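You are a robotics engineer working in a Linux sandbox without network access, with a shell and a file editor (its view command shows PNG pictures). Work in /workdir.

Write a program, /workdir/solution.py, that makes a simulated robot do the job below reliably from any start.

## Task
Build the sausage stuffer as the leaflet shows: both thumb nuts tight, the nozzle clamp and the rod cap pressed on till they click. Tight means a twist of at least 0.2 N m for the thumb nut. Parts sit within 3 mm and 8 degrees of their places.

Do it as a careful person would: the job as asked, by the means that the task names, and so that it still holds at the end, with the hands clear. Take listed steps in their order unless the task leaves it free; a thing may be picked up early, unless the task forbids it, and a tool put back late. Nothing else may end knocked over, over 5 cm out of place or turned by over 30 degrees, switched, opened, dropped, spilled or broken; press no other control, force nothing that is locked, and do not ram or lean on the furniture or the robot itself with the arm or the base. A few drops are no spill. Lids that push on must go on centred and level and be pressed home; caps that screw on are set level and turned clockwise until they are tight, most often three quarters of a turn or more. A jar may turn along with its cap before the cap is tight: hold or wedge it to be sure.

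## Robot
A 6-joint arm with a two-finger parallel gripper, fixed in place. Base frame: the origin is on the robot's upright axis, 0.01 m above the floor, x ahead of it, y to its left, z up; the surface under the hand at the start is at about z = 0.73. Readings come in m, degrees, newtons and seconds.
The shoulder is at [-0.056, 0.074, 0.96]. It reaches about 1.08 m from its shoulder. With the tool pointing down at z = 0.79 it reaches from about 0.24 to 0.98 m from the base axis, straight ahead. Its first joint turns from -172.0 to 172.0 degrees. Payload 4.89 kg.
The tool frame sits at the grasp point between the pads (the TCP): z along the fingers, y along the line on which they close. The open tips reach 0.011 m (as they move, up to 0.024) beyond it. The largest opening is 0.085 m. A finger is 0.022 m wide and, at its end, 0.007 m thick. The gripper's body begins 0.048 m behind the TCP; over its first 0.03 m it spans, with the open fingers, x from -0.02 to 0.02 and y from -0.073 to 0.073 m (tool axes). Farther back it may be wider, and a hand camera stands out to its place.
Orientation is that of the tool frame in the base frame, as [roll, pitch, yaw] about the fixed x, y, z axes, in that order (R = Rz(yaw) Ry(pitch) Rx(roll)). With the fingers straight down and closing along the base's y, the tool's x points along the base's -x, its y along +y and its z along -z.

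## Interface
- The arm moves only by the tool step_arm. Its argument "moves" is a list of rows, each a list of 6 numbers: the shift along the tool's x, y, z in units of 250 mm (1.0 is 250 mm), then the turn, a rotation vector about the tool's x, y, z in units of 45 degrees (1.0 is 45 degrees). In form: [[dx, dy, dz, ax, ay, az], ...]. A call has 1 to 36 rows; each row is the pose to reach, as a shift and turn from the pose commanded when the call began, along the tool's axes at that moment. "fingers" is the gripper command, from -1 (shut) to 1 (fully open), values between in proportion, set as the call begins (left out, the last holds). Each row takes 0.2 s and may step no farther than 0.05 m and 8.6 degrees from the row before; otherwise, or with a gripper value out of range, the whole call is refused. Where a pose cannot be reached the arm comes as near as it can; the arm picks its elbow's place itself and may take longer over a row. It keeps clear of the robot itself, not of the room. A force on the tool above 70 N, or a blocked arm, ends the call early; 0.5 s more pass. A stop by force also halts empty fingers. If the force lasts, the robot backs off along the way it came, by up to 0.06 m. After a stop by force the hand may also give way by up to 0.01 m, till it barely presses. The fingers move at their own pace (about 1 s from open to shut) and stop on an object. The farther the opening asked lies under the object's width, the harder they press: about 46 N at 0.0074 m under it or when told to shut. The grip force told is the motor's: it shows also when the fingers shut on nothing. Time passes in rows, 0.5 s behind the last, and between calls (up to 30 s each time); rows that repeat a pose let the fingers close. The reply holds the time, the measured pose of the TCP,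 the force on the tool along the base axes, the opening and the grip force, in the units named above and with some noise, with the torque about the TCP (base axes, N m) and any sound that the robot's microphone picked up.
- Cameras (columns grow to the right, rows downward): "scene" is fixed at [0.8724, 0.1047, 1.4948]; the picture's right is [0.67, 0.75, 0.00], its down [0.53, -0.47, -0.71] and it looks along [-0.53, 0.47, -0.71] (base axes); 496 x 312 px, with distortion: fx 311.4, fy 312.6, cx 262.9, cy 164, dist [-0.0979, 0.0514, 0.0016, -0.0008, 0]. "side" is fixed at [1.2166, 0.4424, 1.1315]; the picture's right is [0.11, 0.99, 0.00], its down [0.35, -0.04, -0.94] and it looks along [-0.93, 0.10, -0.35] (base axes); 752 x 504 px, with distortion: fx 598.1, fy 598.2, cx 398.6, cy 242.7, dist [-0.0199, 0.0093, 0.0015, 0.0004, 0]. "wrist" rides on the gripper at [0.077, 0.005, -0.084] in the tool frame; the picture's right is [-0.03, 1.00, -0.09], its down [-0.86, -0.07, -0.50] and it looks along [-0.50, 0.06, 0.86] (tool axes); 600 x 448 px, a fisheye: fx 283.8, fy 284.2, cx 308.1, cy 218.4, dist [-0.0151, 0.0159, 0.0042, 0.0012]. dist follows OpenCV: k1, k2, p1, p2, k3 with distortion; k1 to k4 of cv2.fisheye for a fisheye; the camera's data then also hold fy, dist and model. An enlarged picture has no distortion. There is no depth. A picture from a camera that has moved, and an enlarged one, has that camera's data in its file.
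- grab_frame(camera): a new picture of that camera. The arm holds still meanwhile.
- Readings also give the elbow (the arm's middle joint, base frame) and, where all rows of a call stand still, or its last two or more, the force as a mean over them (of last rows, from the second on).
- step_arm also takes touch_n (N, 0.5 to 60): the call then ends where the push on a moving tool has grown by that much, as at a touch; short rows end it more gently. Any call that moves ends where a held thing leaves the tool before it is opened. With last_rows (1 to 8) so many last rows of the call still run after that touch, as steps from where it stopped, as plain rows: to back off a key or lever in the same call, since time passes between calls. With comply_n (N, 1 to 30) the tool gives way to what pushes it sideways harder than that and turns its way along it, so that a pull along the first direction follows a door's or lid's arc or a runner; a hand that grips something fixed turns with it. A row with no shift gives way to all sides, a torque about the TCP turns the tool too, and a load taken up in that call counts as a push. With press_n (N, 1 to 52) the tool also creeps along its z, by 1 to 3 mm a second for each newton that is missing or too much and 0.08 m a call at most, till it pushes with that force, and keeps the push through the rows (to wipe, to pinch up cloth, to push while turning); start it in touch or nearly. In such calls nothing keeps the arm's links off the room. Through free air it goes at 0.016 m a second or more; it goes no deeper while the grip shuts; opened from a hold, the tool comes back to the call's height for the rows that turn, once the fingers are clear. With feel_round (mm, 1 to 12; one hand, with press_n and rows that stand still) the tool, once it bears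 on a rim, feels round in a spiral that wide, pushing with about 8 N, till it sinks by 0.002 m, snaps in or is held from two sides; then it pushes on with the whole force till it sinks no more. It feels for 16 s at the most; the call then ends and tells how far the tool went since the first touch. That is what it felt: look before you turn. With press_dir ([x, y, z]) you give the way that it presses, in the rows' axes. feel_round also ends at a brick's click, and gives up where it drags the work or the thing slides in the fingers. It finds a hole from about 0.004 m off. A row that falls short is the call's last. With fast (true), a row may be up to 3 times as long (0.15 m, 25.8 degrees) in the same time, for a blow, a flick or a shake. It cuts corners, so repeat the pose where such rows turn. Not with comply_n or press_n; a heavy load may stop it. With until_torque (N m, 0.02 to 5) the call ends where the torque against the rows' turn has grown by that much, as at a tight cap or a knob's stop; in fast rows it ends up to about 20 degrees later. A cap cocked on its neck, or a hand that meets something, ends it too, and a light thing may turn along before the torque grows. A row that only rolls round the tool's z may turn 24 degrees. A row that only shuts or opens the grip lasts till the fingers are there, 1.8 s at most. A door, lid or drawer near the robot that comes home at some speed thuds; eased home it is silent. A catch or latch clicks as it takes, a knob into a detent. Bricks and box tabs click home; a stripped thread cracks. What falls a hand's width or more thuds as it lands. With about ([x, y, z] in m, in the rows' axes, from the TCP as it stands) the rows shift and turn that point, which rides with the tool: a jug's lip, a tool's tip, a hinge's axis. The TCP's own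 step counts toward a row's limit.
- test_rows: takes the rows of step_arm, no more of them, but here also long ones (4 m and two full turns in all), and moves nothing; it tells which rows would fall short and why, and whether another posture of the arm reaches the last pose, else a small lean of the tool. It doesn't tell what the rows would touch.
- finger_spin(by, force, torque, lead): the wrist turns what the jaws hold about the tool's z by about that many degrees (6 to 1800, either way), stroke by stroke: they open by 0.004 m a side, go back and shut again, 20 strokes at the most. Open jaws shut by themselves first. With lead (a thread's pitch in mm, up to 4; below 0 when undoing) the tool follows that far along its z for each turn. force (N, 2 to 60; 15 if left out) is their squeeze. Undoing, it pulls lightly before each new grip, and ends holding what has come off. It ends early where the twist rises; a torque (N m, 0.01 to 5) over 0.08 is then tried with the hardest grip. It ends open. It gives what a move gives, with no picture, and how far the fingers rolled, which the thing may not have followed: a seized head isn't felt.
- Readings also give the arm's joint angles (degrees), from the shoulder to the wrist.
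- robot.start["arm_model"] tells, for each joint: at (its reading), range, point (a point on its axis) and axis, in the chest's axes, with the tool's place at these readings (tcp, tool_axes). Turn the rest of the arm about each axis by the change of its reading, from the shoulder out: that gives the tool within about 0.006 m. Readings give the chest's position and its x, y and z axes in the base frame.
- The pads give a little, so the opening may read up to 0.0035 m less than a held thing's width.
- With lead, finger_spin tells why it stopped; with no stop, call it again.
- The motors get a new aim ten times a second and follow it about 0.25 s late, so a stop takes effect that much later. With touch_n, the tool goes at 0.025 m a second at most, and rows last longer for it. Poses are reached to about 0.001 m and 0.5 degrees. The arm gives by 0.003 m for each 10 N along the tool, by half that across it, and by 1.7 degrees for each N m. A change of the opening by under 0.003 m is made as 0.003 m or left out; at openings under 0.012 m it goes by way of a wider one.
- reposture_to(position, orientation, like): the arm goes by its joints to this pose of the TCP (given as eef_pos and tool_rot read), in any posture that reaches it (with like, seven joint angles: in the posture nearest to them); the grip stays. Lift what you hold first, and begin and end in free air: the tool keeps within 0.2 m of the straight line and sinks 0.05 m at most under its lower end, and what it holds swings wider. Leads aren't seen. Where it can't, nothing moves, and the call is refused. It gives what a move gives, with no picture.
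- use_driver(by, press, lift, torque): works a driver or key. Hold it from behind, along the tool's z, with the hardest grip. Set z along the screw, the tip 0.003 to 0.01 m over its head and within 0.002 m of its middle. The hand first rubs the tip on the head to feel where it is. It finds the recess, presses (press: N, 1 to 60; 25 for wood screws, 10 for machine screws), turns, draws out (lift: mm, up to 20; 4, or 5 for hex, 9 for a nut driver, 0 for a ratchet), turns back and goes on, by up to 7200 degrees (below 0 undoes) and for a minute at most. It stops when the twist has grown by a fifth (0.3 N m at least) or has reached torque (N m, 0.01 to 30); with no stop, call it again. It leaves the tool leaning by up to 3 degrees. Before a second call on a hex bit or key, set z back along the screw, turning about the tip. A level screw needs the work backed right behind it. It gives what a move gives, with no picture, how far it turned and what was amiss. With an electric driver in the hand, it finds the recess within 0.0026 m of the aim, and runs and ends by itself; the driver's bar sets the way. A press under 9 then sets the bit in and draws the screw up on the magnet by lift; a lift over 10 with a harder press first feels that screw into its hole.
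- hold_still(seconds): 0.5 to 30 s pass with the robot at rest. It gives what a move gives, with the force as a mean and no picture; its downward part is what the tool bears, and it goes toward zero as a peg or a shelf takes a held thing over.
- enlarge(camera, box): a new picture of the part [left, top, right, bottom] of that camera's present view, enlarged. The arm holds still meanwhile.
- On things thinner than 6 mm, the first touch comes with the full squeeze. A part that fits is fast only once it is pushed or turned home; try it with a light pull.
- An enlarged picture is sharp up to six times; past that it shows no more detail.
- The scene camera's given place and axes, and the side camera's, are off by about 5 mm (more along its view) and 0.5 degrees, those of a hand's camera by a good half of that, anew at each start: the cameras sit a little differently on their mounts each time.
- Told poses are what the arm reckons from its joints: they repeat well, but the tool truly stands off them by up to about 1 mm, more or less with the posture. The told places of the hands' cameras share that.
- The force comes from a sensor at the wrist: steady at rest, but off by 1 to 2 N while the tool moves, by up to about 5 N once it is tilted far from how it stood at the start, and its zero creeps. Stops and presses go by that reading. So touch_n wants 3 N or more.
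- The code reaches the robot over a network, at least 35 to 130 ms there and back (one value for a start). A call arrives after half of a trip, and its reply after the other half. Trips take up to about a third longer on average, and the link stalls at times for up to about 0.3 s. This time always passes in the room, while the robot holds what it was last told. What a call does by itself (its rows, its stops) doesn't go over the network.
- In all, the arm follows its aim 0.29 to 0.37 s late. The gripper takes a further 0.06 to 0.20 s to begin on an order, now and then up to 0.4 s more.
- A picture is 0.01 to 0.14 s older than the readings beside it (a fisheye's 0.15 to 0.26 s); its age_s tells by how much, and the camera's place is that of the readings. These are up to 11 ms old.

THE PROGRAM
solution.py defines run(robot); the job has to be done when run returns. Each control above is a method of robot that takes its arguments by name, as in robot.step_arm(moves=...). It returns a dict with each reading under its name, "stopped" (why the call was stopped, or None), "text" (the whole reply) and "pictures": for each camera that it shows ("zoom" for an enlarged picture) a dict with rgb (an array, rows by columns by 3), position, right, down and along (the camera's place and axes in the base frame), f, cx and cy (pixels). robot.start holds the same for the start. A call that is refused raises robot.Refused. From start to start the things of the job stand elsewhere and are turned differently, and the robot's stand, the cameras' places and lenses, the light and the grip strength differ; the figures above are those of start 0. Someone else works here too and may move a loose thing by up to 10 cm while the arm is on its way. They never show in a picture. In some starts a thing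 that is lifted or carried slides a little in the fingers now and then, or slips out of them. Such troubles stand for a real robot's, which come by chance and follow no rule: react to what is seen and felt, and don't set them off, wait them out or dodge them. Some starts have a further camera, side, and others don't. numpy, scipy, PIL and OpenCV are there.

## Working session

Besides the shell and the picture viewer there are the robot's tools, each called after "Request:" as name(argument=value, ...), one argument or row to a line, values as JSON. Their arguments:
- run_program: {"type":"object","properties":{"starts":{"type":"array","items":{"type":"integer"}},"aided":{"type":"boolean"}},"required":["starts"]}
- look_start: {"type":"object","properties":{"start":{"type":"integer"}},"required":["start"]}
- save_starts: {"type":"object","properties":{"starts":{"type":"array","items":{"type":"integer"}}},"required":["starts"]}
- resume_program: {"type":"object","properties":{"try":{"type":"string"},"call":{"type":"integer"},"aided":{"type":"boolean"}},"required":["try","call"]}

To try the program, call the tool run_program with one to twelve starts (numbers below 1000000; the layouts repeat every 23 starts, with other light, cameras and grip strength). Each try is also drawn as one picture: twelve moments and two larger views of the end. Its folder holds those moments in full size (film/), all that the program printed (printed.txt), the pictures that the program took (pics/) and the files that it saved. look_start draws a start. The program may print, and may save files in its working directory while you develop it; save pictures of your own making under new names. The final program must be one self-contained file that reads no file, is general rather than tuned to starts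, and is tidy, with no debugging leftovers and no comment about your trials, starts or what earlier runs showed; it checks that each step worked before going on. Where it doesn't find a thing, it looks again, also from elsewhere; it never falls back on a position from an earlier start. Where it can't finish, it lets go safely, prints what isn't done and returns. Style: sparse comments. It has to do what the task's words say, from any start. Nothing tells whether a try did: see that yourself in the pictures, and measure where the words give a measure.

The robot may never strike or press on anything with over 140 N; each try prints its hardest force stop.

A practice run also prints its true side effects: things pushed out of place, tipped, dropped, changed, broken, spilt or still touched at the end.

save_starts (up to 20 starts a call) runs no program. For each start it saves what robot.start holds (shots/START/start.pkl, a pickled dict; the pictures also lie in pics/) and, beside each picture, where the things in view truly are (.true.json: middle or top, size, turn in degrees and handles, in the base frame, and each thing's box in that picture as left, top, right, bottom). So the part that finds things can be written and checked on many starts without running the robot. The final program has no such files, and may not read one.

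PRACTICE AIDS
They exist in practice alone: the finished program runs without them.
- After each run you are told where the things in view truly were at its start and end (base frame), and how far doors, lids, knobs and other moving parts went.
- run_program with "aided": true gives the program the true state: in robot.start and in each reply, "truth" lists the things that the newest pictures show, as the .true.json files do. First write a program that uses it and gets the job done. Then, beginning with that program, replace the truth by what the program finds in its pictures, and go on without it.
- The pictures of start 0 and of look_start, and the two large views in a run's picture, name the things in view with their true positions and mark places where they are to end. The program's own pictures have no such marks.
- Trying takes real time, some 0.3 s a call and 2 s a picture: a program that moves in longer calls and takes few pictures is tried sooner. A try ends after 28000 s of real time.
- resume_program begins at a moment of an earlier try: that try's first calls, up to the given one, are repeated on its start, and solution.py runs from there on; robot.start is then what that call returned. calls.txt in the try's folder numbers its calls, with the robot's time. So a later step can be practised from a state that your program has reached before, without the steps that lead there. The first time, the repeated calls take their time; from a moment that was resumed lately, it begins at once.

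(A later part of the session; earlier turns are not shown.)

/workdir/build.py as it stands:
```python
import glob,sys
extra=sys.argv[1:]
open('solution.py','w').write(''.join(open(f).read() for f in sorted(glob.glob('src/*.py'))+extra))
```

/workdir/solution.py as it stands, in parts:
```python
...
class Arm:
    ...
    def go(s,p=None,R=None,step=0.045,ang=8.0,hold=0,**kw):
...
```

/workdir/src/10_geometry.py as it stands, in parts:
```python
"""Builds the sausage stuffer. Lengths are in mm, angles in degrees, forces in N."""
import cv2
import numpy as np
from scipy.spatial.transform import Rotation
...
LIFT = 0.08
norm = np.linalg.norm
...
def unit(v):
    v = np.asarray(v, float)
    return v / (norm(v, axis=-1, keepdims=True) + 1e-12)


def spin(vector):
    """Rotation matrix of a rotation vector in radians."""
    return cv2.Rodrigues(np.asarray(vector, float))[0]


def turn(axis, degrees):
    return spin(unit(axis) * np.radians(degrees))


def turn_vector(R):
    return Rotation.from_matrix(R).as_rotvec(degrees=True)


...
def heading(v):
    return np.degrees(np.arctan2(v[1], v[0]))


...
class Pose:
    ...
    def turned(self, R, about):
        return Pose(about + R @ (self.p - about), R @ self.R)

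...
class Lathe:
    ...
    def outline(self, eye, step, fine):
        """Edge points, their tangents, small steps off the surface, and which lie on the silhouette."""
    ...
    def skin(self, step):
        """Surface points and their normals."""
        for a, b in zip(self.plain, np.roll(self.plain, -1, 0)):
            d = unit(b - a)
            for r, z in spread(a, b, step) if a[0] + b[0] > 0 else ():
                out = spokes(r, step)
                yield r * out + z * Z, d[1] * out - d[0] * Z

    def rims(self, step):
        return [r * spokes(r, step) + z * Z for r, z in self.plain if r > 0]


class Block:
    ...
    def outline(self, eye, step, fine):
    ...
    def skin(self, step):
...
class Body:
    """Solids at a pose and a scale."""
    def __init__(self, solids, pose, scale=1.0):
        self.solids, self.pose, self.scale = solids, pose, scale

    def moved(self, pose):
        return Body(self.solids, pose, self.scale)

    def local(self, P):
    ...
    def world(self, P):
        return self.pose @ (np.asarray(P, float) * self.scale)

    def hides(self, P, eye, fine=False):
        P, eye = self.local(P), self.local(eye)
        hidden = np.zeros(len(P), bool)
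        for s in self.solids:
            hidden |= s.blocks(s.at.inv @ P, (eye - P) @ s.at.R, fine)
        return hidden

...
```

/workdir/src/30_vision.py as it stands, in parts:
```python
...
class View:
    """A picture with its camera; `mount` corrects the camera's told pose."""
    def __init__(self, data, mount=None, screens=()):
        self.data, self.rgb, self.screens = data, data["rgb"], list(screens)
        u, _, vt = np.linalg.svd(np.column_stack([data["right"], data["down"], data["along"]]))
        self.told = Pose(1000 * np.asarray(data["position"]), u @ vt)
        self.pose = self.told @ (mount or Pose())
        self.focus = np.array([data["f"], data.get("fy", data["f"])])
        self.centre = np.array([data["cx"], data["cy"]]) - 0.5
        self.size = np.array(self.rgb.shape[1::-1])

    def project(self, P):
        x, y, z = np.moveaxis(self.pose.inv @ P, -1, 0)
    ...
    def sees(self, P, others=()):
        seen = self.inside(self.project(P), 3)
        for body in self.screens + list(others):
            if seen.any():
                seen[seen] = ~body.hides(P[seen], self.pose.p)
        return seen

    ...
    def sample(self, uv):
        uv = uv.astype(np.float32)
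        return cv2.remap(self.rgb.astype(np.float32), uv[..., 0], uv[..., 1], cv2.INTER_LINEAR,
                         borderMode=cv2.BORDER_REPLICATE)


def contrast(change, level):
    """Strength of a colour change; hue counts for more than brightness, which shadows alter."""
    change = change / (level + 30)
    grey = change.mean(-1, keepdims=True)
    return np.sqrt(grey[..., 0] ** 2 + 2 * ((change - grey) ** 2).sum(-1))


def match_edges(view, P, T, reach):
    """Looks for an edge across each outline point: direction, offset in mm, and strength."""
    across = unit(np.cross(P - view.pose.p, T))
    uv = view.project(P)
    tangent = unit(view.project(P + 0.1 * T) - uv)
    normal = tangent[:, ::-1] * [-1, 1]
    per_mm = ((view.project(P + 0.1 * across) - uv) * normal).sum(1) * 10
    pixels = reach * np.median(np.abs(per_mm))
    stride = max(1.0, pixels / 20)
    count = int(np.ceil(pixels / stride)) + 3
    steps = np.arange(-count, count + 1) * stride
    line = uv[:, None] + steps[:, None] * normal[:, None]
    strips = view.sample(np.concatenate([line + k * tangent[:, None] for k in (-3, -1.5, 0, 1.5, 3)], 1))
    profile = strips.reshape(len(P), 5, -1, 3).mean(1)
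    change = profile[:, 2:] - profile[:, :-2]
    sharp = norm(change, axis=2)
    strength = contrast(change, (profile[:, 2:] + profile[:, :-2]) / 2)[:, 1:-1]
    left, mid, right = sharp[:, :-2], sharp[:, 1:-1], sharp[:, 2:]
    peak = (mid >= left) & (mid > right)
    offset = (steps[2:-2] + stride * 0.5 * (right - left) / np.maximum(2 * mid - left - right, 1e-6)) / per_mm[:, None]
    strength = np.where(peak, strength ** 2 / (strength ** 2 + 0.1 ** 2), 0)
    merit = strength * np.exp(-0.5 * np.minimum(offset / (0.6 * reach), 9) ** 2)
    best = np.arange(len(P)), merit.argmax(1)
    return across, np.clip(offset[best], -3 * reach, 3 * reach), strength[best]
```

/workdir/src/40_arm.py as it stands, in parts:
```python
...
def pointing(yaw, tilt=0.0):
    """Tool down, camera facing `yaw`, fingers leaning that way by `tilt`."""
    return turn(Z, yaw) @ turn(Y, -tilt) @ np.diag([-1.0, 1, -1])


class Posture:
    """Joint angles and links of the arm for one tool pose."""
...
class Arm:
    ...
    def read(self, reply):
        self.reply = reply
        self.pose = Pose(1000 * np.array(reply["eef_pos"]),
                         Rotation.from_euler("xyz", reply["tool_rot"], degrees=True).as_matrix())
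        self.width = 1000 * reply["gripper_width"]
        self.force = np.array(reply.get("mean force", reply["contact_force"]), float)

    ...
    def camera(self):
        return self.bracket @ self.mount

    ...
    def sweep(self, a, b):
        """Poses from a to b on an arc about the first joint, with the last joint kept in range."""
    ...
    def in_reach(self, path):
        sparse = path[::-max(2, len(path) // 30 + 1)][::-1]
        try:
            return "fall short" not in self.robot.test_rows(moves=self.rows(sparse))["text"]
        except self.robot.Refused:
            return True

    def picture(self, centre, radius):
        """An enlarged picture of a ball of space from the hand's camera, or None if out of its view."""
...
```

```bash
cd /workdir
python3 - <<'EOF'
s=open('src/30_vision.py').read()
s=s.replace('''        self.size = np.array(self.rgb.shape[1::-1])
''','''        self.size = np.array(self.rgb.shape[1::-1])
        self.maps = {}
''')
s=s.replace('''        return cv2.remap(self.rgb.astype(np.float32), uv[..., 0], uv[..., 1], cv2.INTER_LINEAR,
                         borderMode=cv2.BORDER_REPLICATE)
''','''        return cv2.remap(self.rgb, uv[..., 0], uv[..., 1], cv2.INTER_LINEAR,
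                         borderMode=cv2.BORDER_REPLICATE).astype(np.float32)

    def edge_maps(self, slack):
        """For eight directions: the strongest edge of that direction within `slack` pixels."""
        if "edges" not in self.maps:
            image = cv2.GaussianBlur(self.rgb.astype(np.float32), (0, 0), 0.8)
            gx, gy = (hue_weighted(cv2.Sobel(image, -1, *d) / 4, image) for d in ((1, 0), (0, 1)))
            xx, yy, xy = (gx * gx).sum(2), (gy * gy).sum(2), (gx * gy).sum(2)
            power = np.sqrt(np.hypot(xx - yy, 2 * xy))
            power = np.maximum(power - 0.8 * cv2.blur(np.minimum(power, 0.15), (9, 9)), 0)
            self.maps["edges"] = ((255 * edge_strength(1.4 * power)).astype(np.uint8),
                                  (np.arctan2(2 * xy, xx - yy) / np.pi * 64 % 128).astype(np.uint8))
        if slack not in self.maps:
            strength, direction = self.maps["edges"]
            kernel = cv2.getStructuringElement(cv2.MORPH_ELLIPSE, (2 * slack + 1,) * 2)
            off = np.abs((np.arange(129) + 0.5 - 16 * np.arange(8)[:, None] + 64) % 128 - 64)
            shares = np.clip(2.2 - off / 8, 0, 1).astype(np.float32)
            near = (cv2.dilate((strength * share[direction]).astype(np.uint8), kernel) for share in shares)
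            self.maps[slack] = np.stack([cv2.blur(m, (slack | 1,) * 2)[::2, ::2] for m in near])
        return self.maps[slack]

    def colour_map(self, colour):
        if colour not in self.maps:
            small = cv2.blur(self.rgb, (3, 3))[::2, ::2]
            self.maps[colour] = (255 * looks(colour, small)).astype(np.uint8)[None]
        return self.maps[colour]

    def gather(self, maps, layers, P, shifts):
        """Sum of half-size maps under the points P, and how many were in the picture, for each shift."""
        K = np.array([[self.focus[0], 0, self.centre[0] + 1], [0, self.focus[1], self.centre[1] + 1], [0, 0, 2]])
        a, b = ((self.pose.inv @ P) @ K.T).astype(np.float32), (shifts @ self.pose.R @ K.T).astype(np.float32)
        depth = a[:, 2, None] + b[:, 2]
        u, v = (((a[:, k, None] + b[:, k]) / depth).astype(np.int32) for k in (0, 1))
        _, rows, columns = maps.shape
        inside = (u >= 0) & (u < columns) & (v >= 0) & (v < rows)
        index = (v * columns + u) * inside
        if "open" not in self.maps:
            mask = np.ones((rows, columns), np.uint8)
            for body in self.screens:
                for solid in body.solids:
                    corners = self.project(body.world(solid.at @ solid.corners())) / 2
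                    cv2.fillConvexPoly(mask, cv2.convexHull(np.clip(corners, -9999, 9999).astype(np.int32)), 0)
            self.maps["open"] = mask.ravel() > 0
        inside &= self.maps["open"][index]
        return (maps.ravel()[index + (layers * rows * columns)[:, None]] * inside).sum(0) / 255, inside.sum(0)
''')
a=s.index('def contrast'); b=s.index('def match_edges')
s=s[:a]+'''def hue_weighted(change, level):
    """A relative colour change; hue counts for more than brightness, which shadows alter."""
    change = change / (level + 30)
    grey = change.mean(-1, keepdims=True)
    return 0.58 * grey + 1.4 * (change - grey)


def edge_strength(contrast):
    return contrast ** 2 / (contrast ** 2 + 0.1 ** 2)


def ramp(x, zero, one):
    return np.clip((x - zero) / (one - zero), 0, 1)


def looks(colour, rgb):
    r, g, b = np.moveaxis(rgb.astype(np.float32), -1, 0)
    return ramp((r - np.maximum(g, b)) / (r + 15), 0.35, 0.65)


'''+s[b:]
s=s.replace("strength = contrast(change, (profile[:, 2:] + profile[:, :-2]) / 2)[:, 1:-1]","contrast = norm(hue_weighted(change, (profile[:, 2:] + profile[:, :-2]) / 2), axis=2)[:, 1:-1]")
s=s.replace("np.where(peak, strength ** 2 / (strength ** 2 + 0.1 ** 2), 0)","np.where(peak, edge_strength(contrast), 0)")
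s+='''

def edge_evidence(body, view, reach, others):
    """Visible outline points with the edges found across them, or None."""
    grain = view.grain(body.pose.p)
    P, T, rim = body.outline(view.pose.p, max(3 * grain, body.extent / 30), fine=reach < 1.5 and grain < 0.35)
    seen = view.sees(P, others)
    if seen.sum() < 8:
        return None
    reach = max(reach, 1.5 * grain)
    across, offset, strength = match_edges(view, P[seen], T[seen], reach)
    return P[seen], across, offset, strength, np.where(rim[seen], 1, 0.5), grain, reach


def fit(body, views, reaches=(3, 2, 1.2, 0.7, 0.5), others=(), shift=10.0, tilt=20.0, yaw=20.0, grow=0.0,
        mount=None):
    """Moves a body onto its edges in the views.

    shift, tilt, yaw and grow say how far it may be off. With `mount`, the
    camera's seat on its bracket is found too, and returned beside the body.
    """
    free = mount is not None
    doubt = np.array([*np.broadcast_to(shift, 3), *np.radians([tilt, tilt, yaw]), grow,
                      *[4 * free] * 3, *[0.01 * free] * 3, *[0.15] * (3 * len(views))]) + 1e-7
    total = np.zeros(len(doubt))
    for reach in reaches:
        A, b = np.diag(doubt ** -2), -total / doubt ** 2
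        pivot = body.middle
        for i, view in enumerate(views):
            own = np.r_[:13, 13 + 3 * i:16 + 3 * i]
            if free:
                view.pose = view.told @ mount
            evidence = edge_evidence(body.moved(body.pose + total[own[13:]]), view, reach, others)
            if evidence is None:
                continue
            P, g, offset, strength, worth, grain, within = evidence
            J = np.column_stack([g, np.cross(P - pivot, g), ((P - body.pose.p) * g).sum(1), -g @ view.pose.R,
                                 -np.cross(P - view.pose.p, g) @ view.pose.R, g])
            w = strength * worth / (1 + (2.5 * offset / within) ** 2) / (0.1 + grain ** 2 + (0.5 * reach) ** 2)
            A[np.ix_(own, own)] += J.T @ (J * w[:, None])
            b[own] += J.T @ (w * offset)
        x = np.linalg.solve(A, b)
        total += x
        body = Body(body.solids, body.pose.turned(spin(x[3:6]), pivot) + x[:3], body.scale * (1 + x[6]))
        if free:
            mount = mount @ Pose(x[7:10], spin(x[10:13]))
    return (body, mount) if free else body


def support(body, views, others=()):
    """The share of a body's outline that lies on sharp edges."""
    found = total = 0
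    for view in views:
        evidence = edge_evidence(body, view, 0.6, others)
        if evidence is not None:
            _, _, offset, strength, worth, grain, _ = evidence
            found += (worth * strength * np.exp(-0.5 * offset ** 2 / (0.06 + 0.6 * grain ** 2))).sum()
            total += worth.sum()
    return found / (total + 3)


def facing(body, eye, count):
    """About `count` surface points that the eye sees."""
    P, N = body.skin(body.extent / 6)
    share = np.maximum((unit(eye - P) * N).sum(1) - 0.2, 0) * ~body.hides(P + LIFT * N, eye)
    return P[np.searchsorted(np.cumsum(share), (np.arange(count) + 0.5) / count * share.sum())]


def scan(body, colour, views, shifts, slack):
    """How well a body suits the views at each of many shifts."""
    edges, tints = np.zeros((2, 2, len(shifts)))
    for view in views:
        if not view.inside(view.project(body.middle + shifts[::7])).any():
            continue
        P, T, _ = body.outline(view.pose.p, body.extent / 5, fine=False)
        du, dv = (view.project(P + T) - view.project(P)).T
        layers = np.round(np.arctan2(du, -dv) / np.pi * 8).astype(int) % 8
        pixels = min((2, 3, 5, 8, 13), key=lambda n: abs(n - slack / view.grain(body.middle)))
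        edges += np.divide(view.gather(view.edge_maps(pixels), layers, P, shifts), len(P))
        P = facing(body, view.pose.p, 16)
        tints += np.divide(view.gather(view.colour_map(colour), np.zeros(len(P), int), P, shifts), len(P))
    return edges[0] / (edges[1] + 0.3) * (0.3 + 0.7 * tints[0] / (tints[1] + 0.1))


def grid(half, step):
    u, v = np.meshgrid(*[np.arange(-half, half + 0.01, step)] * 2)
    return np.column_stack([u.ravel(), v.ravel(), 0 * u.ravel()])
'''
open('src/30_vision.py','w').write(s)
s=open('src/10_geometry.py').read()
s=s.replace('''    def rims(self, step):
        return [r * spokes''','''    def corners(self):
        (r, top), bottom = self.plain.max(0), self.plain[:, 1].min()
        return np.array([[-r, -r, bottom], [r, r, top]])

    def rims(self, step):
        return [r * spokes''')
s=s.replace('''    def rims(self, step):
        return [np.linspace''','''    def corners(self):
        return np.array(list(product(*zip(self.lo, self.hi))))

    def rims(self, step):
        return [np.linspace''')
s=s.replace("import cv2\n","from itertools import product\n\nimport cv2\n")
s=s.replace('''        self.solids, self.pose, self.scale = solids, pose, scale
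''','''        self.solids, self.pose, self.scale = solids, pose, scale
        box = np.concatenate([s.at @ s.corners() for s in solids])
        self.size = scale * np.ptp(box, axis=0)
        self.middle, self.extent = self.world((box.min(0) + box.max(0)) / 2), np.hypot(*self.size[::2]) / 2
''')
open('src/10_geometry.py','w').write(s)
EOF
cat > x_survey.py <<'EOF'


import pickle, time
def red_spots(robot):
    cells = grid(1100, 10) + [0, 0, 745]
    maps = []
    for name in ("scene", "side"):
        if name in robot.start["pictures"]:
            view = View(robot.start["pictures"][name])
            uv = view.project(cells).reshape(221, 221, 2)
            maps.append(cv2.blur(looks("red", view.sample(uv)) * view.inside(uv), (15, 15)))
    m = maps[0].ravel() * (norm(cells[:, :2], axis=1) < 1000)
    return cells[m.argmax()], m.max()

def run(robot):
    t0 = time.time(); arm = Arm(robot); D = []
    def keep(tag, v):
        if v is not None: D.append(dict(tag=tag, cam=v.data, tool=(v.tool.p, v.tool.R), w=arm.width, q=arm.reply['joint angles']))
        return v
    def stand(target, yaw, tilt, dist, side=0, up=15):
        R = pointing(yaw, tilt)
        goal = Pose(target - dist * R @ turn(X, side) @ turn(Y, -up) @ Z - R @ arm.camera.p, R)
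        q = Posture(arm, goal); path = arm.sweep(arm.aim, goal)
        if q.margin < 0 or not arm.in_reach(path):
            print('skip', target, yaw, tilt, q.margin, q.lean, q.bend, q.roll); return False
        arm.go(path, rest=5)
        print(np.round(arm.pose.p - goal.p, 1), np.round(turn_vector(arm.pose.R @ goal.R.T), 2), arm.reply['joint angles'])
        return True
    c, sc = red_spots(robot); print(c, sc)
    yaw = heading(c - arm.origin)
    stand(c, yaw, 0, 380); v = keep('find', arm.picture(c, 190))
    best = []
    sh = grid(60, 4)
    for a in range(0, 360, 4):
        b = Body(BASE, Pose([c[0], c[1], 742], turn(Z, a)), 0.96)
        s = scan(b, 'red', [v], sh, 4); best.append((s.max(), a, sh[s.argmax()]))
    best.sort(key=lambda b: -b[0]); print(best[:6], time.time() - t0)
    base = Body(BASE, Pose([c[0], c[1], 742], turn(Z, best[0][1])) + best[0][2], 0.96)
    base = fit(base, [v], (6, 4, 3, 2, 1), tilt=0); print(base.pose.p, support(base, [v]))
    by = heading(base.pose.R[:, 1]); B = base.world([0, -20, 40]); V = []
    for dy, tilt in ((-135, 0), (-60, 30), (-60, 0), (0, -15), (0, 35), (30, 0), (70, 30), (110, 0)):
        if stand(B, by + dy, tilt, 350):
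            V.append(keep('base', arm.picture(B, 135))); keep('base2', arm.picture(base.world([0, -40, 45]), 60))
    keep('pads', arm.picture(arm.pose.p, 50))
    base, arm.mount = fit(base, V, (6, 4, 3, 2, 1.2, 0.8, 0.6, 0.6), tilt=0.3, grow=0.05, mount=Pose())
    print('BASE', base.pose.p, turn_vector(base.pose.R), base.scale, arm.mount.p, turn_vector(arm.mount.R), support(base, V), time.time() - t0)
    for x, y in ((-300, -110), (-250, 30), (-100, -110), (80, -130), (200, 0), (330, -20), (300, -150)):
        T = base.world([x, y, 0]); T[2] = base.pose.p[2]
        for yaw, tilt in ((0, 0), (0, 15), (0, -15), (0, 30)):
            if stand(T, heading(T - arm.origin) + yaw, tilt, 400):
                for d in (-130, 130): keep('survey', arm.picture(T + d * arm.pose.R[:, 1], 165))
                break
    pickle.dump(dict(views=D, base=(base.pose.p, base.pose.R, base.scale), mount=(arm.mount.p, arm.mount.R)), open('views.pkl', 'wb'))
    print(time.time() - t0)
EOF
python3 build.py x_survey.py
```

```text
(no output)
```

Request:
run_program(
  starts=[0],
)

```text
start 0: the program ran to its end; ended at 59 s after 66 calls; force stops 0; side effects: none; picture: runs/008_start0/film.png
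truly, at the start (base frame, m): barrel gasket middle [0.197, 0.692, 0.749], turned 5.0 degrees; stuffer piston middle [0.521, 0.718, 0.816], turned 50.0 degrees; piston seal middle [0.64, 0.73, 0.75], turned 5.0 degrees; piston disc middle [0.048, 0.563, 0.747], turned -92.0 degrees; steel barrel middle [0.085, 0.701, 0.784], turned -52.0 degrees; spacer sleeve middle [0.63, 0.523, 0.774], turned 62.0 degrees; spacer sleeve middle [0.341, 0.436, 0.766], turned -27.0 degrees; stuffer yoke middle [0.579, 0.632, 0.752], turned 178.0 degrees; guide bush middle [0.691, 0.529, 0.749], turned 176.0 degrees; steel washer middle [0.514, 0.508, 0.748], turned 5.0 degrees; steel washer middle [0.565, 0.514, 0.748], turned -168.0 degrees; rubber buffer middle [0.267, 0.458, 0.745], turned 6.0 degrees; palm grip middle [0.206, 0.53, 0.747], turned 137.0 degrees; white nozzle middle [0.092, 0.508, 0.777], turned 75.0 degrees; yellow nozzle middle [0.16, 0.426, 0.768], turned -14.0 degrees; blue nozzle middle [0.064, 0.445, 0.777], turned -3.0 degrees
truly, at the end (base frame, m): barrel gasket middle [0.197, 0.692, 0.749], turned 5.0 degrees; stuffer piston middle [0.521, 0.718, 0.816], turned 50.0 degrees; piston seal middle [0.64, 0.73, 0.75], turned 5.0 degrees; piston disc middle [0.048, 0.563, 0.747], turned -92.0 degrees; steel barrel middle [0.085, 0.701, 0.784], turned -52.0 degrees; spacer sleeve middle [0.63, 0.523, 0.774], turned 62.0 degrees; spacer sleeve middle [0.341, 0.436, 0.766], turned -27.0 degrees; stuffer yoke middle [0.579, 0.632, 0.752], turned 178.0 degrees; guide bush middle [0.691, 0.529, 0.749], turned 176.0 degrees; steel washer middle [0.514, 0.508, 0.748], turned 5.0 degrees; steel washer middle [0.565, 0.514, 0.748], turned -168.0 degrees; rubber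 buffer middle [0.267, 0.458, 0.745], turned 6.0 degrees; palm grip middle [0.206, 0.53, 0.747], turned 137.0 degrees; white nozzle middle [0.092, 0.508, 0.777], turned 75.0 degrees; yellow nozzle middle [0.16, 0.426, 0.768], turned -14.0 degrees; blue nozzle middle [0.064, 0.445, 0.777], turned -3.0 degrees
[360. 630. 745.] 0.6446799
[ 0.2 -0.1 -0.1] [-0.18  0.09  0.05] [52.7, 25.0, 0.0, 75.7, 100.5, 90.0, -11.9]
[(np.float64(0.4679497370673841), 4, array([12., 16.,  0.])), (np.float64(0.4411363507384268), 0, array([12., 20.,  0.])), (np.float64(0.4204959836168677), 8, array([ 8., 16.,  0.])), (np.float64(0.38662178947646064), 12, array([ 8., 16.,  0.])), (np.float64(0.3803937816394563), 356, array([12., 16.,  0.])), (np.float64(0.34553363327235886), 20, array([-4., 16., -0.]))] 4.1799821853637695
[371.61093248 650.75569737 733.69516906] 0.7339412517806801
[-0.3  0.   0.4] [-0.09  0.21  0.17] [53.7, 28.6, 0.0, 70.7, 99.1, 89.8, 94.2]
[0.2 0.2 0.2] [-0.11  0.17 -0.13] [62.2, 8.8, 0.0, 116.7, 152.3, 103.4, 24.8]
[-0.1 -0.5 -0.3] [-0.   -0.   -0.03] [52.5, 26.9, 0.0, 73.4, 100.2, 90.0, 18.2]
[ 0.  -0.1 -0.5] [0.09 0.1  0.05] [57.9, 46.7, 0.0, 39.6, 74.1, 98.7, -35.6]
[ 0.  -0.2 -0.1] [-0.11  0.07  0.13] [28.4, 7.0, 0.0, 120.0, 142.8, 58.5, -61.5]
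[ 0.5  0.1 -0.6] [ 0.11 -0.17 -0.13] [51.5, 28.6, 0.0, 70.8, 99.6, 90.0, -72.7]
[ 0.2 -0.1 -0.2] [ 0.   -0.31 -0.08] [35.5, 45.5, 0.0, 48.5, 74.4, 67.2, -132.7]
[ 0.2 -0.  -0.1] [ 0.05  0.13 -0.03] [52.5, 30.8, 0.0, 67.3, 98.1, 89.9, -151.7]
BASE [373.50087417 650.73249482 738.97752372] [-3.89737946e-03 -3.28675474e-02  4.63369516e+00] 0.949694953314818 [-0.01645022  1.42105361  0.04860738] [-0.10865301 -0.1712942  -0.36037166] 0.6984116647815085 34.00051021575928
[ 0.4  0.3 -0. ] [-0.19  0.11 -0.17] [69.6, 0.2, 0.0, 104.6, 104.7, 90.0, -16.2]
[ 0.2 -0.2 -0.6] [0.01 0.1  0.03] [70.9, 19.1, 0.0, 82.4, 101.4, 89.9, -12.7]
[0.2 0.  0.2] [0.   0.   0.15] [52.6, 8.3, 0.0, 95.9, 104.2, 90.0, -14.6]
[ 0.2 -0.3 -0.5] [-0.04  0.28  0.08] [40.5, 19.5, 0.0, 81.8, 101.0, 89.9, -12.8]
[-0.2 -0.1 -0.5] [ 0.08 -0.06 -0.06] [43.0, 45.9, 0.0, 40.1, 86.0, 90.0, -9.9]
skip [687.41024835 657.11868023 738.97752372] 46.32966224914847 0 -14.0 67.20045167498138 0.0 -9.099303059083944
[ 0.  -0.3 -0.4] [0.13 0.14 0.22] [35.4, 35.6, 0.0, 65.1, 115.3, 86.9, -10.8]
[-0.3 -0.4 -0.2] [-0.14  0.01  0.07] [30.9, 40.9, 0.0, 48.7, 89.5, 90.1, -10.3]
58.02486515045166
```

```bash
cd /workdir
sed -i 's/^    t0 = time.time(); arm = Arm(robot); D = \[\]/    import sys; sys.stdout = open("log.txt", "w", buffering=1)\n&/' x_survey.py; python3 build.py x_survey.py
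```

```text
(no output)
```

Request:
run_program(
  starts=[1,2,3,4,5,6,7],
)

```text
start 1: the program ran to its end; ended at 58 s after 65 calls; force stops 0; side effects: none; picture: runs/009_start1/film.png
truly, at the start (base frame, m): barrel gasket middle [0.391, 0.555, 0.757], turned -1.0 degrees; stuffer piston middle [0.728, 0.569, 0.824], turned -12.0 degrees; piston seal middle [0.838, 0.553, 0.758], turned -1.0 degrees; piston disc middle [0.269, 0.469, 0.755], turned -138.0 degrees; steel barrel middle [0.24, 0.633, 0.788], turned -90.0 degrees; spacer sleeve middle [0.517, 0.286, 0.773], turned -15.0 degrees; spacer sleeve middle [0.924, 0.397, 0.773], turned -153.0 degrees; stuffer yoke middle [0.807, 0.452, 0.76], turned 18.0 degrees; guide bush middle [0.567, 0.329, 0.756], turned 31.0 degrees; steel washer middle [0.691, 0.343, 0.755], turned -1.0 degrees; steel washer middle [0.743, 0.342, 0.755], turned -1.0 degrees; rubber buffer middle [0.889, 0.35, 0.753], turned -9.0 degrees; palm grip middle [0.349, 0.44, 0.755], turned 126.0 degrees; white nozzle middle [0.276, 0.33, 0.784], turned -176.0 degrees; yellow nozzle middle [0.34, 0.288, 0.776], turned -178.0 degrees; blue nozzle middle [0.342, 0.343, 0.784], turned 162.0 degrees
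truly, at the end (base frame, m): barrel gasket middle [0.391, 0.555, 0.757], turned -1.0 degrees; stuffer piston middle [0.728, 0.569, 0.824], turned -12.0 degrees; piston seal middle [0.838, 0.553, 0.758], turned -1.0 degrees; piston disc middle [0.269, 0.469, 0.755], turned -138.0 degrees; steel barrel middle [0.24, 0.633, 0.788], turned -90.0 degrees; spacer sleeve middle [0.517, 0.286, 0.773], turned -15.0 degrees; spacer sleeve middle [0.924, 0.397, 0.773], turned -153.0 degrees; stuffer yoke middle [0.807, 0.452, 0.76], turned 18.0 degrees; guide bush middle [0.567, 0.329, 0.756], turned 31.0 degrees; steel washer middle [0.691, 0.343, 0.755], turned -1.0 degrees; steel washer middle [0.743, 0.342, 0.755], turned -1.0 degrees; rubber buffer middle [0.889, 0.35, 0.753], turned -9.0 degrees; palm grip middle [0.349, 0.44, 0.755], turned 126.0 degrees; white nozzle middle [0.276, 0.33, 0.784], turned -176.0 degrees; yellow nozzle middle [0.34, 0.288, 0.776], turned -178.0 degrees; blue nozzle middle [0.342, 0.343, 0.784], turned 162.0 degrees

start 2: the program ran to its end; ended at 57 s after 65 calls; force stops 0; side effects: none; picture: runs/009_start2/film.png
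truly, at the start (base frame, m): barrel gasket middle [0.302, 0.576, 0.752], turned 5.0 degrees; stuffer piston middle [0.638, 0.624, 0.819], turned 128.0 degrees; piston seal middle [0.75, 0.62, 0.753], turned 5.0 degrees; piston disc middle [0.141, 0.472, 0.748], turned 97.0 degrees; steel barrel middle [0.198, 0.578, 0.787], turned 138.0 degrees; spacer sleeve middle [0.536, 0.34, 0.768], turned 95.0 degrees; spacer sleeve middle [0.499, 0.39, 0.777], turned 31.0 degrees; stuffer yoke middle [0.718, 0.523, 0.754], turned -156.0 degrees; guide bush middle [0.786, 0.425, 0.751], turned -104.0 degrees; steel washer middle [0.624, 0.398, 0.75], turned 6.0 degrees; steel washer middle [0.678, 0.399, 0.75], turned -1.0 degrees; rubber buffer middle [0.633, 0.343, 0.739], turned -55.0 degrees; palm grip middle [0.38, 0.37, 0.75], turned -107.0 degrees; white nozzle middle [0.28, 0.406, 0.779], turned 155.0 degrees; yellow nozzle middle [0.325, 0.459, 0.779], turned -10.0 degrees; blue nozzle middle [0.221, 0.46, 0.779], turned -110.0 degrees
truly, at the end (base frame, m): barrel gasket middle [0.302, 0.576, 0.752], turned 5.0 degrees; stuffer piston middle [0.638, 0.624, 0.819], turned 128.0 degrees; piston seal middle [0.75, 0.62, 0.753], turned 5.0 degrees; piston disc middle [0.141, 0.472, 0.748], turned 97.0 degrees; steel barrel middle [0.198, 0.578, 0.787], turned 138.0 degrees; spacer sleeve middle [0.536, 0.34, 0.768], turned 95.0 degrees; spacer sleeve middle [0.499, 0.39, 0.777], turned 31.0 degrees; stuffer yoke middle [0.718, 0.523, 0.754], turned -156.0 degrees; guide bush middle [0.786, 0.425, 0.751], turned -104.0 degrees; steel washer middle [0.624, 0.398, 0.75], turned 6.0 degrees; steel washer middle [0.678, 0.399, 0.75], turned -1.0 degrees; rubber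 buffer middle [0.633, 0.343, 0.739], turned -55.0 degrees; palm grip middle [0.38, 0.37, 0.75], turned -107.0 degrees; white nozzle middle [0.28, 0.406, 0.779], turned 155.0 degrees; yellow nozzle middle [0.325, 0.459, 0.779], turned -10.0 degrees; blue nozzle middle [0.221, 0.46, 0.779], turned -110.0 degrees

start 3: the program ran to its end; ended at 61 s after 65 calls; force stops 0; side effects: none; picture: runs/009_start3/film.png
truly, at the start (base frame, m): barrel gasket middle [0.344, 0.646, 0.766], turned -3.0 degrees; stuffer piston middle [0.693, 0.65, 0.835], turned 50.0 degrees; piston seal middle [0.8, 0.626, 0.767], turned -3.0 degrees; piston disc middle [0.193, 0.564, 0.764], turned 99.0 degrees; steel barrel middle [0.167, 0.717, 0.798], turned -149.0 degrees; spacer sleeve middle [0.426, 0.408, 0.792], turned 30.0 degrees; spacer sleeve middle [0.784, 0.348, 0.783], turned 126.0 degrees; stuffer yoke middle [0.721, 0.528, 0.769], turned -177.0 degrees; guide bush middle [0.632, 0.368, 0.757], turned 74.0 degrees; steel washer middle [0.638, 0.413, 0.765], turned 19.0 degrees; steel washer middle [0.698, 0.412, 0.765], turned 172.0 degrees; rubber buffer middle [0.756, 0.431, 0.762], turned 14.0 degrees; palm grip middle [0.356, 0.527, 0.764], turned 82.0 degrees; white nozzle middle [0.293, 0.41, 0.795], turned 70.0 degrees; yellow nozzle middle [0.24, 0.508, 0.795], turned 94.0 degrees; blue nozzle middle [0.153, 0.471, 0.786], turned 161.0 degrees
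truly, at the end (base frame, m): barrel gasket middle [0.344, 0.646, 0.766], turned -3.0 degrees; stuffer piston middle [0.693, 0.65, 0.835], turned 50.0 degrees; piston seal middle [0.8, 0.626, 0.767], turned -3.0 degrees; piston disc middle [0.193, 0.564, 0.764], turned 99.0 degrees; steel barrel middle [0.167, 0.717, 0.798], turned -149.0 degrees; spacer sleeve middle [0.426, 0.408, 0.792], turned 30.0 degrees; spacer sleeve middle [0.784, 0.348, 0.783], turned 126.0 degrees; stuffer yoke middle [0.721, 0.528, 0.769], turned -177.0 degrees; guide bush middle [0.632, 0.368, 0.757], turned 74.0 degrees; steel washer middle [0.638, 0.413, 0.765], turned 19.0 degrees; steel washer middle [0.698, 0.412, 0.765], turned 172.0 degrees; rubber buffer middle [0.756, 0.431, 0.762], turned 14.0 degrees; palm grip middle [0.356, 0.527, 0.764], turned 82.0 degrees; white nozzle middle [0.293, 0.41, 0.795], turned 70.0 degrees; yellow nozzle middle [0.24, 0.508, 0.795], turned 94.0 degrees; blue nozzle middle [0.153, 0.471, 0.786], turned 161.0 degrees

start 4: the program ran to its end; ended at 52 s after 62 calls; force stops 0; side effects: none; picture: runs/009_start4/film.png
truly, at the start (base frame, m): barrel gasket middle [0.242, 0.733, 0.754], turned 5.0 degrees; stuffer piston middle [0.559, 0.778, 0.821], turned 177.0 degrees; piston seal middle [0.686, 0.775, 0.755], turned 5.0 degrees; piston disc middle [0.147, 0.633, 0.752], turned -93.0 degrees; steel barrel middle [0.121, 0.818, 0.785], turned 1.0 degrees; spacer sleeve middle [0.467, 0.486, 0.771], turned 142.0 degrees; spacer sleeve middle [0.618, 0.602, 0.78], turned 49.0 degrees; stuffer yoke middle [0.645, 0.679, 0.757], turned 5.0 degrees; guide bush middle [0.532, 0.491, 0.745], turned 35.0 degrees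; steel washer middle [0.564, 0.548, 0.753], turned 0.0 degrees; steel washer middle [0.614, 0.559, 0.753], turned 7.0 degrees; rubber buffer middle [0.448, 0.546, 0.75], turned 105.0 degrees; palm grip middle [0.186, 0.465, 0.749], turned -61.0 degrees; white nozzle middle [0.063, 0.612, 0.773], turned 89.0 degrees; yellow nozzle middle [0.127, 0.523, 0.782], turned -80.0 degrees; blue nozzle middle [0.267, 0.504, 0.782], turned 165.0 degrees
truly, at the end (base frame, m): barrel gasket middle [0.242, 0.733, 0.754], turned 5.0 degrees; stuffer piston middle [0.559, 0.778, 0.821], turned 177.0 degrees; piston seal middle [0.686, 0.775, 0.755], turned 5.0 degrees; piston disc middle [0.147, 0.633, 0.752], turned -93.0 degrees; steel barrel middle [0.121, 0.818, 0.785], turned 1.0 degrees; spacer sleeve middle [0.467, 0.486, 0.771], turned 142.0 degrees; spacer sleeve middle [0.618, 0.602, 0.78], turned 49.0 degrees; stuffer yoke middle [0.645, 0.679, 0.757], turned 5.0 degrees; guide bush middle [0.532, 0.491, 0.745], turned 35.0 degrees; steel washer middle [0.564, 0.548, 0.753], turned 0.0 degrees; steel washer middle [0.614, 0.559, 0.753], turned 7.0 degrees; rubber buffer middle [0.448, 0.546, 0.75], turned 105.0 degrees; palm grip middle [0.186, 0.465, 0.749], turned -61.0 degrees; white nozzle middle [0.063, 0.612, 0.773], turned 89.0 degrees; yellow nozzle middle [0.127, 0.523, 0.782], turned -80.0 degrees; blue nozzle middle [0.267, 0.504, 0.782], turned 165.0 degrees

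start 5: the program ran to its end; ended at 58 s after 65 calls; force stops 0; side effects: none; picture: runs/009_start5/film.png
truly, at the start (base frame, m): barrel gasket middle [0.363, 0.593, 0.754], turned -2.0 degrees; stuffer piston middle [0.709, 0.591, 0.822], turned 163.0 degrees; piston seal middle [0.815, 0.576, 0.755], turned -2.0 degrees; piston disc middle [0.197, 0.477, 0.752], turned -109.0 degrees; steel barrel middle [0.241, 0.613, 0.789], turned 67.0 degrees; spacer sleeve middle [0.744, 0.361, 0.78], turned -33.0 degrees; spacer sleeve middle [0.516, 0.347, 0.78], turned 95.0 degrees; stuffer yoke middle [0.779, 0.484, 0.757], turned -174.0 degrees; guide bush middle [0.838, 0.434, 0.754], turned 101.0 degrees; steel washer middle [0.662, 0.369, 0.753], turned -178.0 degrees; steel washer middle [0.711, 0.37, 0.753], turned 158.0 degrees; rubber buffer middle [0.577, 0.325, 0.746], turned 127.0 degrees; palm grip middle [0.381, 0.469, 0.752], turned -95.0 degrees; white nozzle middle [0.36, 0.324, 0.773], turned 80.0 degrees; yellow nozzle middle [0.604, 0.363, 0.782], turned -45.0 degrees; blue nozzle middle [0.425, 0.321, 0.773], turned -66.0 degrees
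truly, at the end (base frame, m): barrel gasket middle [0.363, 0.593, 0.754], turned -2.0 degrees; stuffer piston middle [0.709, 0.591, 0.822], turned 163.0 degrees; piston seal middle [0.815, 0.576, 0.755], turned -2.0 degrees; piston disc middle [0.197, 0.477, 0.752], turned -109.0 degrees; steel barrel middle [0.241, 0.613, 0.789], turned 67.0 degrees; spacer sleeve middle [0.744, 0.361, 0.78], turned -33.0 degrees; spacer sleeve middle [0.516, 0.347, 0.78], turned 95.0 degrees; stuffer yoke middle [0.779, 0.484, 0.757], turned -174.0 degrees; guide bush middle [0.838, 0.434, 0.754], turned 101.0 degrees; steel washer middle [0.662, 0.369, 0.753], turned -178.0 degrees; steel washer middle [0.711, 0.37, 0.753], turned 158.0 degrees; rubber buffer middle [0.577, 0.325, 0.746], turned 127.0 degrees; palm grip middle [0.381, 0.469, 0.752], turned -95.0 degrees; white nozzle middle [0.36, 0.324, 0.773], turned 80.0 degrees; yellow nozzle middle [0.604, 0.363, 0.782], turned -45.0 degrees; blue nozzle middle [0.425, 0.321, 0.773], turned -66.0 degrees

start 6: the program ran to its end; ended at 62 s after 65 calls; force stops 0; side effects: none; picture: runs/009_start6/film.png
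truly, at the start (base frame, m): barrel gasket middle [0.342, 0.606, 0.754], turned 4.0 degrees; stuffer piston middle [0.663, 0.638, 0.82], turned -123.0 degrees; piston seal middle [0.778, 0.639, 0.755], turned 4.0 degrees; piston disc middle [0.232, 0.502, 0.752], turned 50.0 degrees; steel barrel middle [0.2, 0.674, 0.784], turned -2.0 degrees; spacer sleeve middle [0.636, 0.369, 0.77], turned -178.0 degrees; spacer sleeve middle [0.756, 0.491, 0.778], turned -169.0 degrees; stuffer yoke middle [0.755, 0.531, 0.756], turned -177.0 degrees; guide bush middle [0.867, 0.593, 0.745], turned 85.0 degrees; steel washer middle [0.651, 0.422, 0.752], turned 4.0 degrees; steel washer middle [0.702, 0.426, 0.752], turned 4.0 degrees; rubber buffer middle [0.589, 0.401, 0.75], turned -146.0 degrees; palm grip middle [0.188, 0.351, 0.749], turned -50.0 degrees; white nozzle middle [0.32, 0.345, 0.772], turned 12.0 degrees; yellow nozzle middle [0.392, 0.434, 0.781], turned -71.0 degrees; blue nozzle middle [0.153, 0.546, 0.772], turned -159.0 degrees
truly, at the end (base frame, m): barrel gasket middle [0.342, 0.606, 0.754], turned 4.0 degrees; stuffer piston middle [0.663, 0.638, 0.82], turned -123.0 degrees; piston seal middle [0.778, 0.639, 0.755], turned 4.0 degrees; piston disc middle [0.232, 0.502, 0.752], turned 50.0 degrees; steel barrel middle [0.2, 0.674, 0.784], turned -2.0 degrees; spacer sleeve middle [0.636, 0.369, 0.77], turned -178.0 degrees; spacer sleeve middle [0.756, 0.491, 0.778], turned -169.0 degrees; stuffer yoke middle [0.755, 0.531, 0.756], turned -177.0 degrees; guide bush middle [0.867, 0.593, 0.745], turned 85.0 degrees; steel washer middle [0.651, 0.422, 0.752], turned 4.0 degrees; steel washer middle [0.702, 0.426, 0.752], turned 4.0 degrees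; rubber buffer middle [0.589, 0.401, 0.75], turned -146.0 degrees; palm grip middle [0.188, 0.351, 0.749], turned -50.0 degrees; white nozzle middle [0.32, 0.345, 0.772], turned 12.0 degrees; yellow nozzle middle [0.392, 0.434, 0.781], turned -71.0 degrees; blue nozzle middle [0.153, 0.546, 0.772], turned -159.0 degrees

start 7: the program ran to its end; ended at 51 s after 57 calls; force stops 0; side effects: none; picture: runs/009_start7/film.png
truly, at the start (base frame, m): barrel gasket middle [0.438, 0.64, 0.757], turned -4.0 degrees; stuffer piston middle [0.808, 0.631, 0.825], turned -152.0 degrees; piston seal middle [0.894, 0.612, 0.758], turned -4.0 degrees; piston disc middle [0.313, 0.582, 0.755], turned -8.0 degrees; steel barrel middle [0.299, 0.671, 0.792], turned 169.0 degrees; spacer sleeve middle [0.599, 0.436, 0.782], turned 153.0 degrees; spacer sleeve middle [0.944, 0.336, 0.774], turned -86.0 degrees; stuffer yoke middle [0.839, 0.498, 0.757], turned 147.0 degrees; guide bush middle [0.887, 0.332, 0.752], turned 173.0 degrees; steel washer middle [0.73, 0.404, 0.755], turned -8.0 degrees; steel washer middle [0.788, 0.405, 0.755], turned 18.0 degrees; rubber buffer middle [0.966, 0.446, 0.744], turned -146.0 degrees; palm grip middle [0.417, 0.52, 0.755], turned 111.0 degrees; white nozzle middle [0.374, 0.449, 0.785], turned -101.0 degrees; yellow nozzle middle [0.346, 0.376, 0.776], turned -100.0 degrees; blue nozzle middle [0.261, 0.417, 0.785], turned 117.0 degrees
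truly, at the end (base frame, m): barrel gasket middle [0.438, 0.64, 0.757], turned -4.0 degrees; stuffer piston middle [0.808, 0.631, 0.825], turned -152.0 degrees; piston seal middle [0.894, 0.612, 0.758], turned -4.0 degrees; piston disc middle [0.313, 0.582, 0.755], turned -8.0 degrees; steel barrel middle [0.299, 0.671, 0.792], turned 169.0 degrees; spacer sleeve middle [0.599, 0.436, 0.782], turned 153.0 degrees; spacer sleeve middle [0.944, 0.336, 0.774], turned -86.0 degrees; stuffer yoke middle [0.839, 0.498, 0.757], turned 147.0 degrees; guide bush middle [0.887, 0.332, 0.752], turned 173.0 degrees; steel washer middle [0.73, 0.404, 0.755], turned -8.0 degrees; steel washer middle [0.788, 0.405, 0.755], turned 18.0 degrees; rubber buffer middle [0.966, 0.446, 0.744], turned -146.0 degrees; palm grip middle [0.417, 0.52, 0.755], turned 111.0 degrees; white nozzle middle [0.374, 0.449, 0.785], turned -101.0 degrees; yellow nozzle middle [0.346, 0.376, 0.776], turned -100.0 degrees; blue nozzle middle [0.261, 0.417, 0.785], turned 117.0 degrees
```

```bash
cd /workdir; ls runs; grep -E "BASE|Trace|Error" runs/*/log.txt | cut -c1-300
```

```text
002_start0
003_start0
005_start0
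006_start0
007_start0
008_start0
009_start1
009_start2
009_start3
009_start4
009_start5
009_start6
009_start7
runs/009_start1/log.txt:BASE [563.87669267 498.98205061 746.4405368 ] [ 0.04612604 -0.05407208 -0.31862077] 0.9571741278861648 [-2.84328142  3.33677032  0.44532891] [ 0.03690114  0.2327312  -0.03125662] 0.6208668570148932 33.95941472053528
runs/009_start2/log.txt:BASE [478.71783879 536.76405645 741.63058497] [-0.17144396 -0.22613217  5.53398979] 0.9539851242546231 [0.8643851  1.47774495 0.47370729] [-0.14544301 -0.68532451 -0.04106411] 0.46171956057013547 33.39459228515625
runs/009_start3/log.txt:BASE [518.01499456 580.98803978 755.64632756] [-0.06451834 -0.06176417 -2.97163519] 0.9772853190382211 [-0.05884485  1.5056057   0.06180342] [ 0.20672064 -0.41718064 -0.17364243] 0.655563976820444 34.81379818916321
runs/009_start4/log.txt:BASE [417.0962838  694.57981808 741.72338016] [-0.57940377 -0.484307    5.37987911] 0.9439191756823716 [4.23121686 4.14519933 0.76432536] [ 0.60186775 -1.07916587 -0.61361101] 0.3859271974011517 30.281896829605103
runs/009_start5/log.txt:BASE [535.33195641 529.14783001 743.49105673] [-0.08847544 -0.09198522 -2.32485155] 0.950678468842292 [-2.1599529   2.39499875 -0.24884854] [-0.02730079  0.14530684  0.16337959] 0.6665477875925557 33.79433751106262
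runs/009_start6/log.txt:BASE [513.84949267 562.81666023 741.81431441] [-0.21699579 -0.04848084  4.28580744] 0.9471303023178572 [ 0.47216438  0.81941674 -1.5881389 ] [-0.09169573 -0.12461929 -0.0341699 ] 0.6118731795781722 35.454710245132446
runs/009_start7/log.txt:BASE [610.77108441 571.4649726  746.26015904] [ 0.0192836   0.09136064 -3.84825621] 0.9741523454712294 [-2.47422874 -0.15253537  0.46491977] [-0.09233606  0.07007639  0.27336163] 0.731873111629606 28.01760482788086
```

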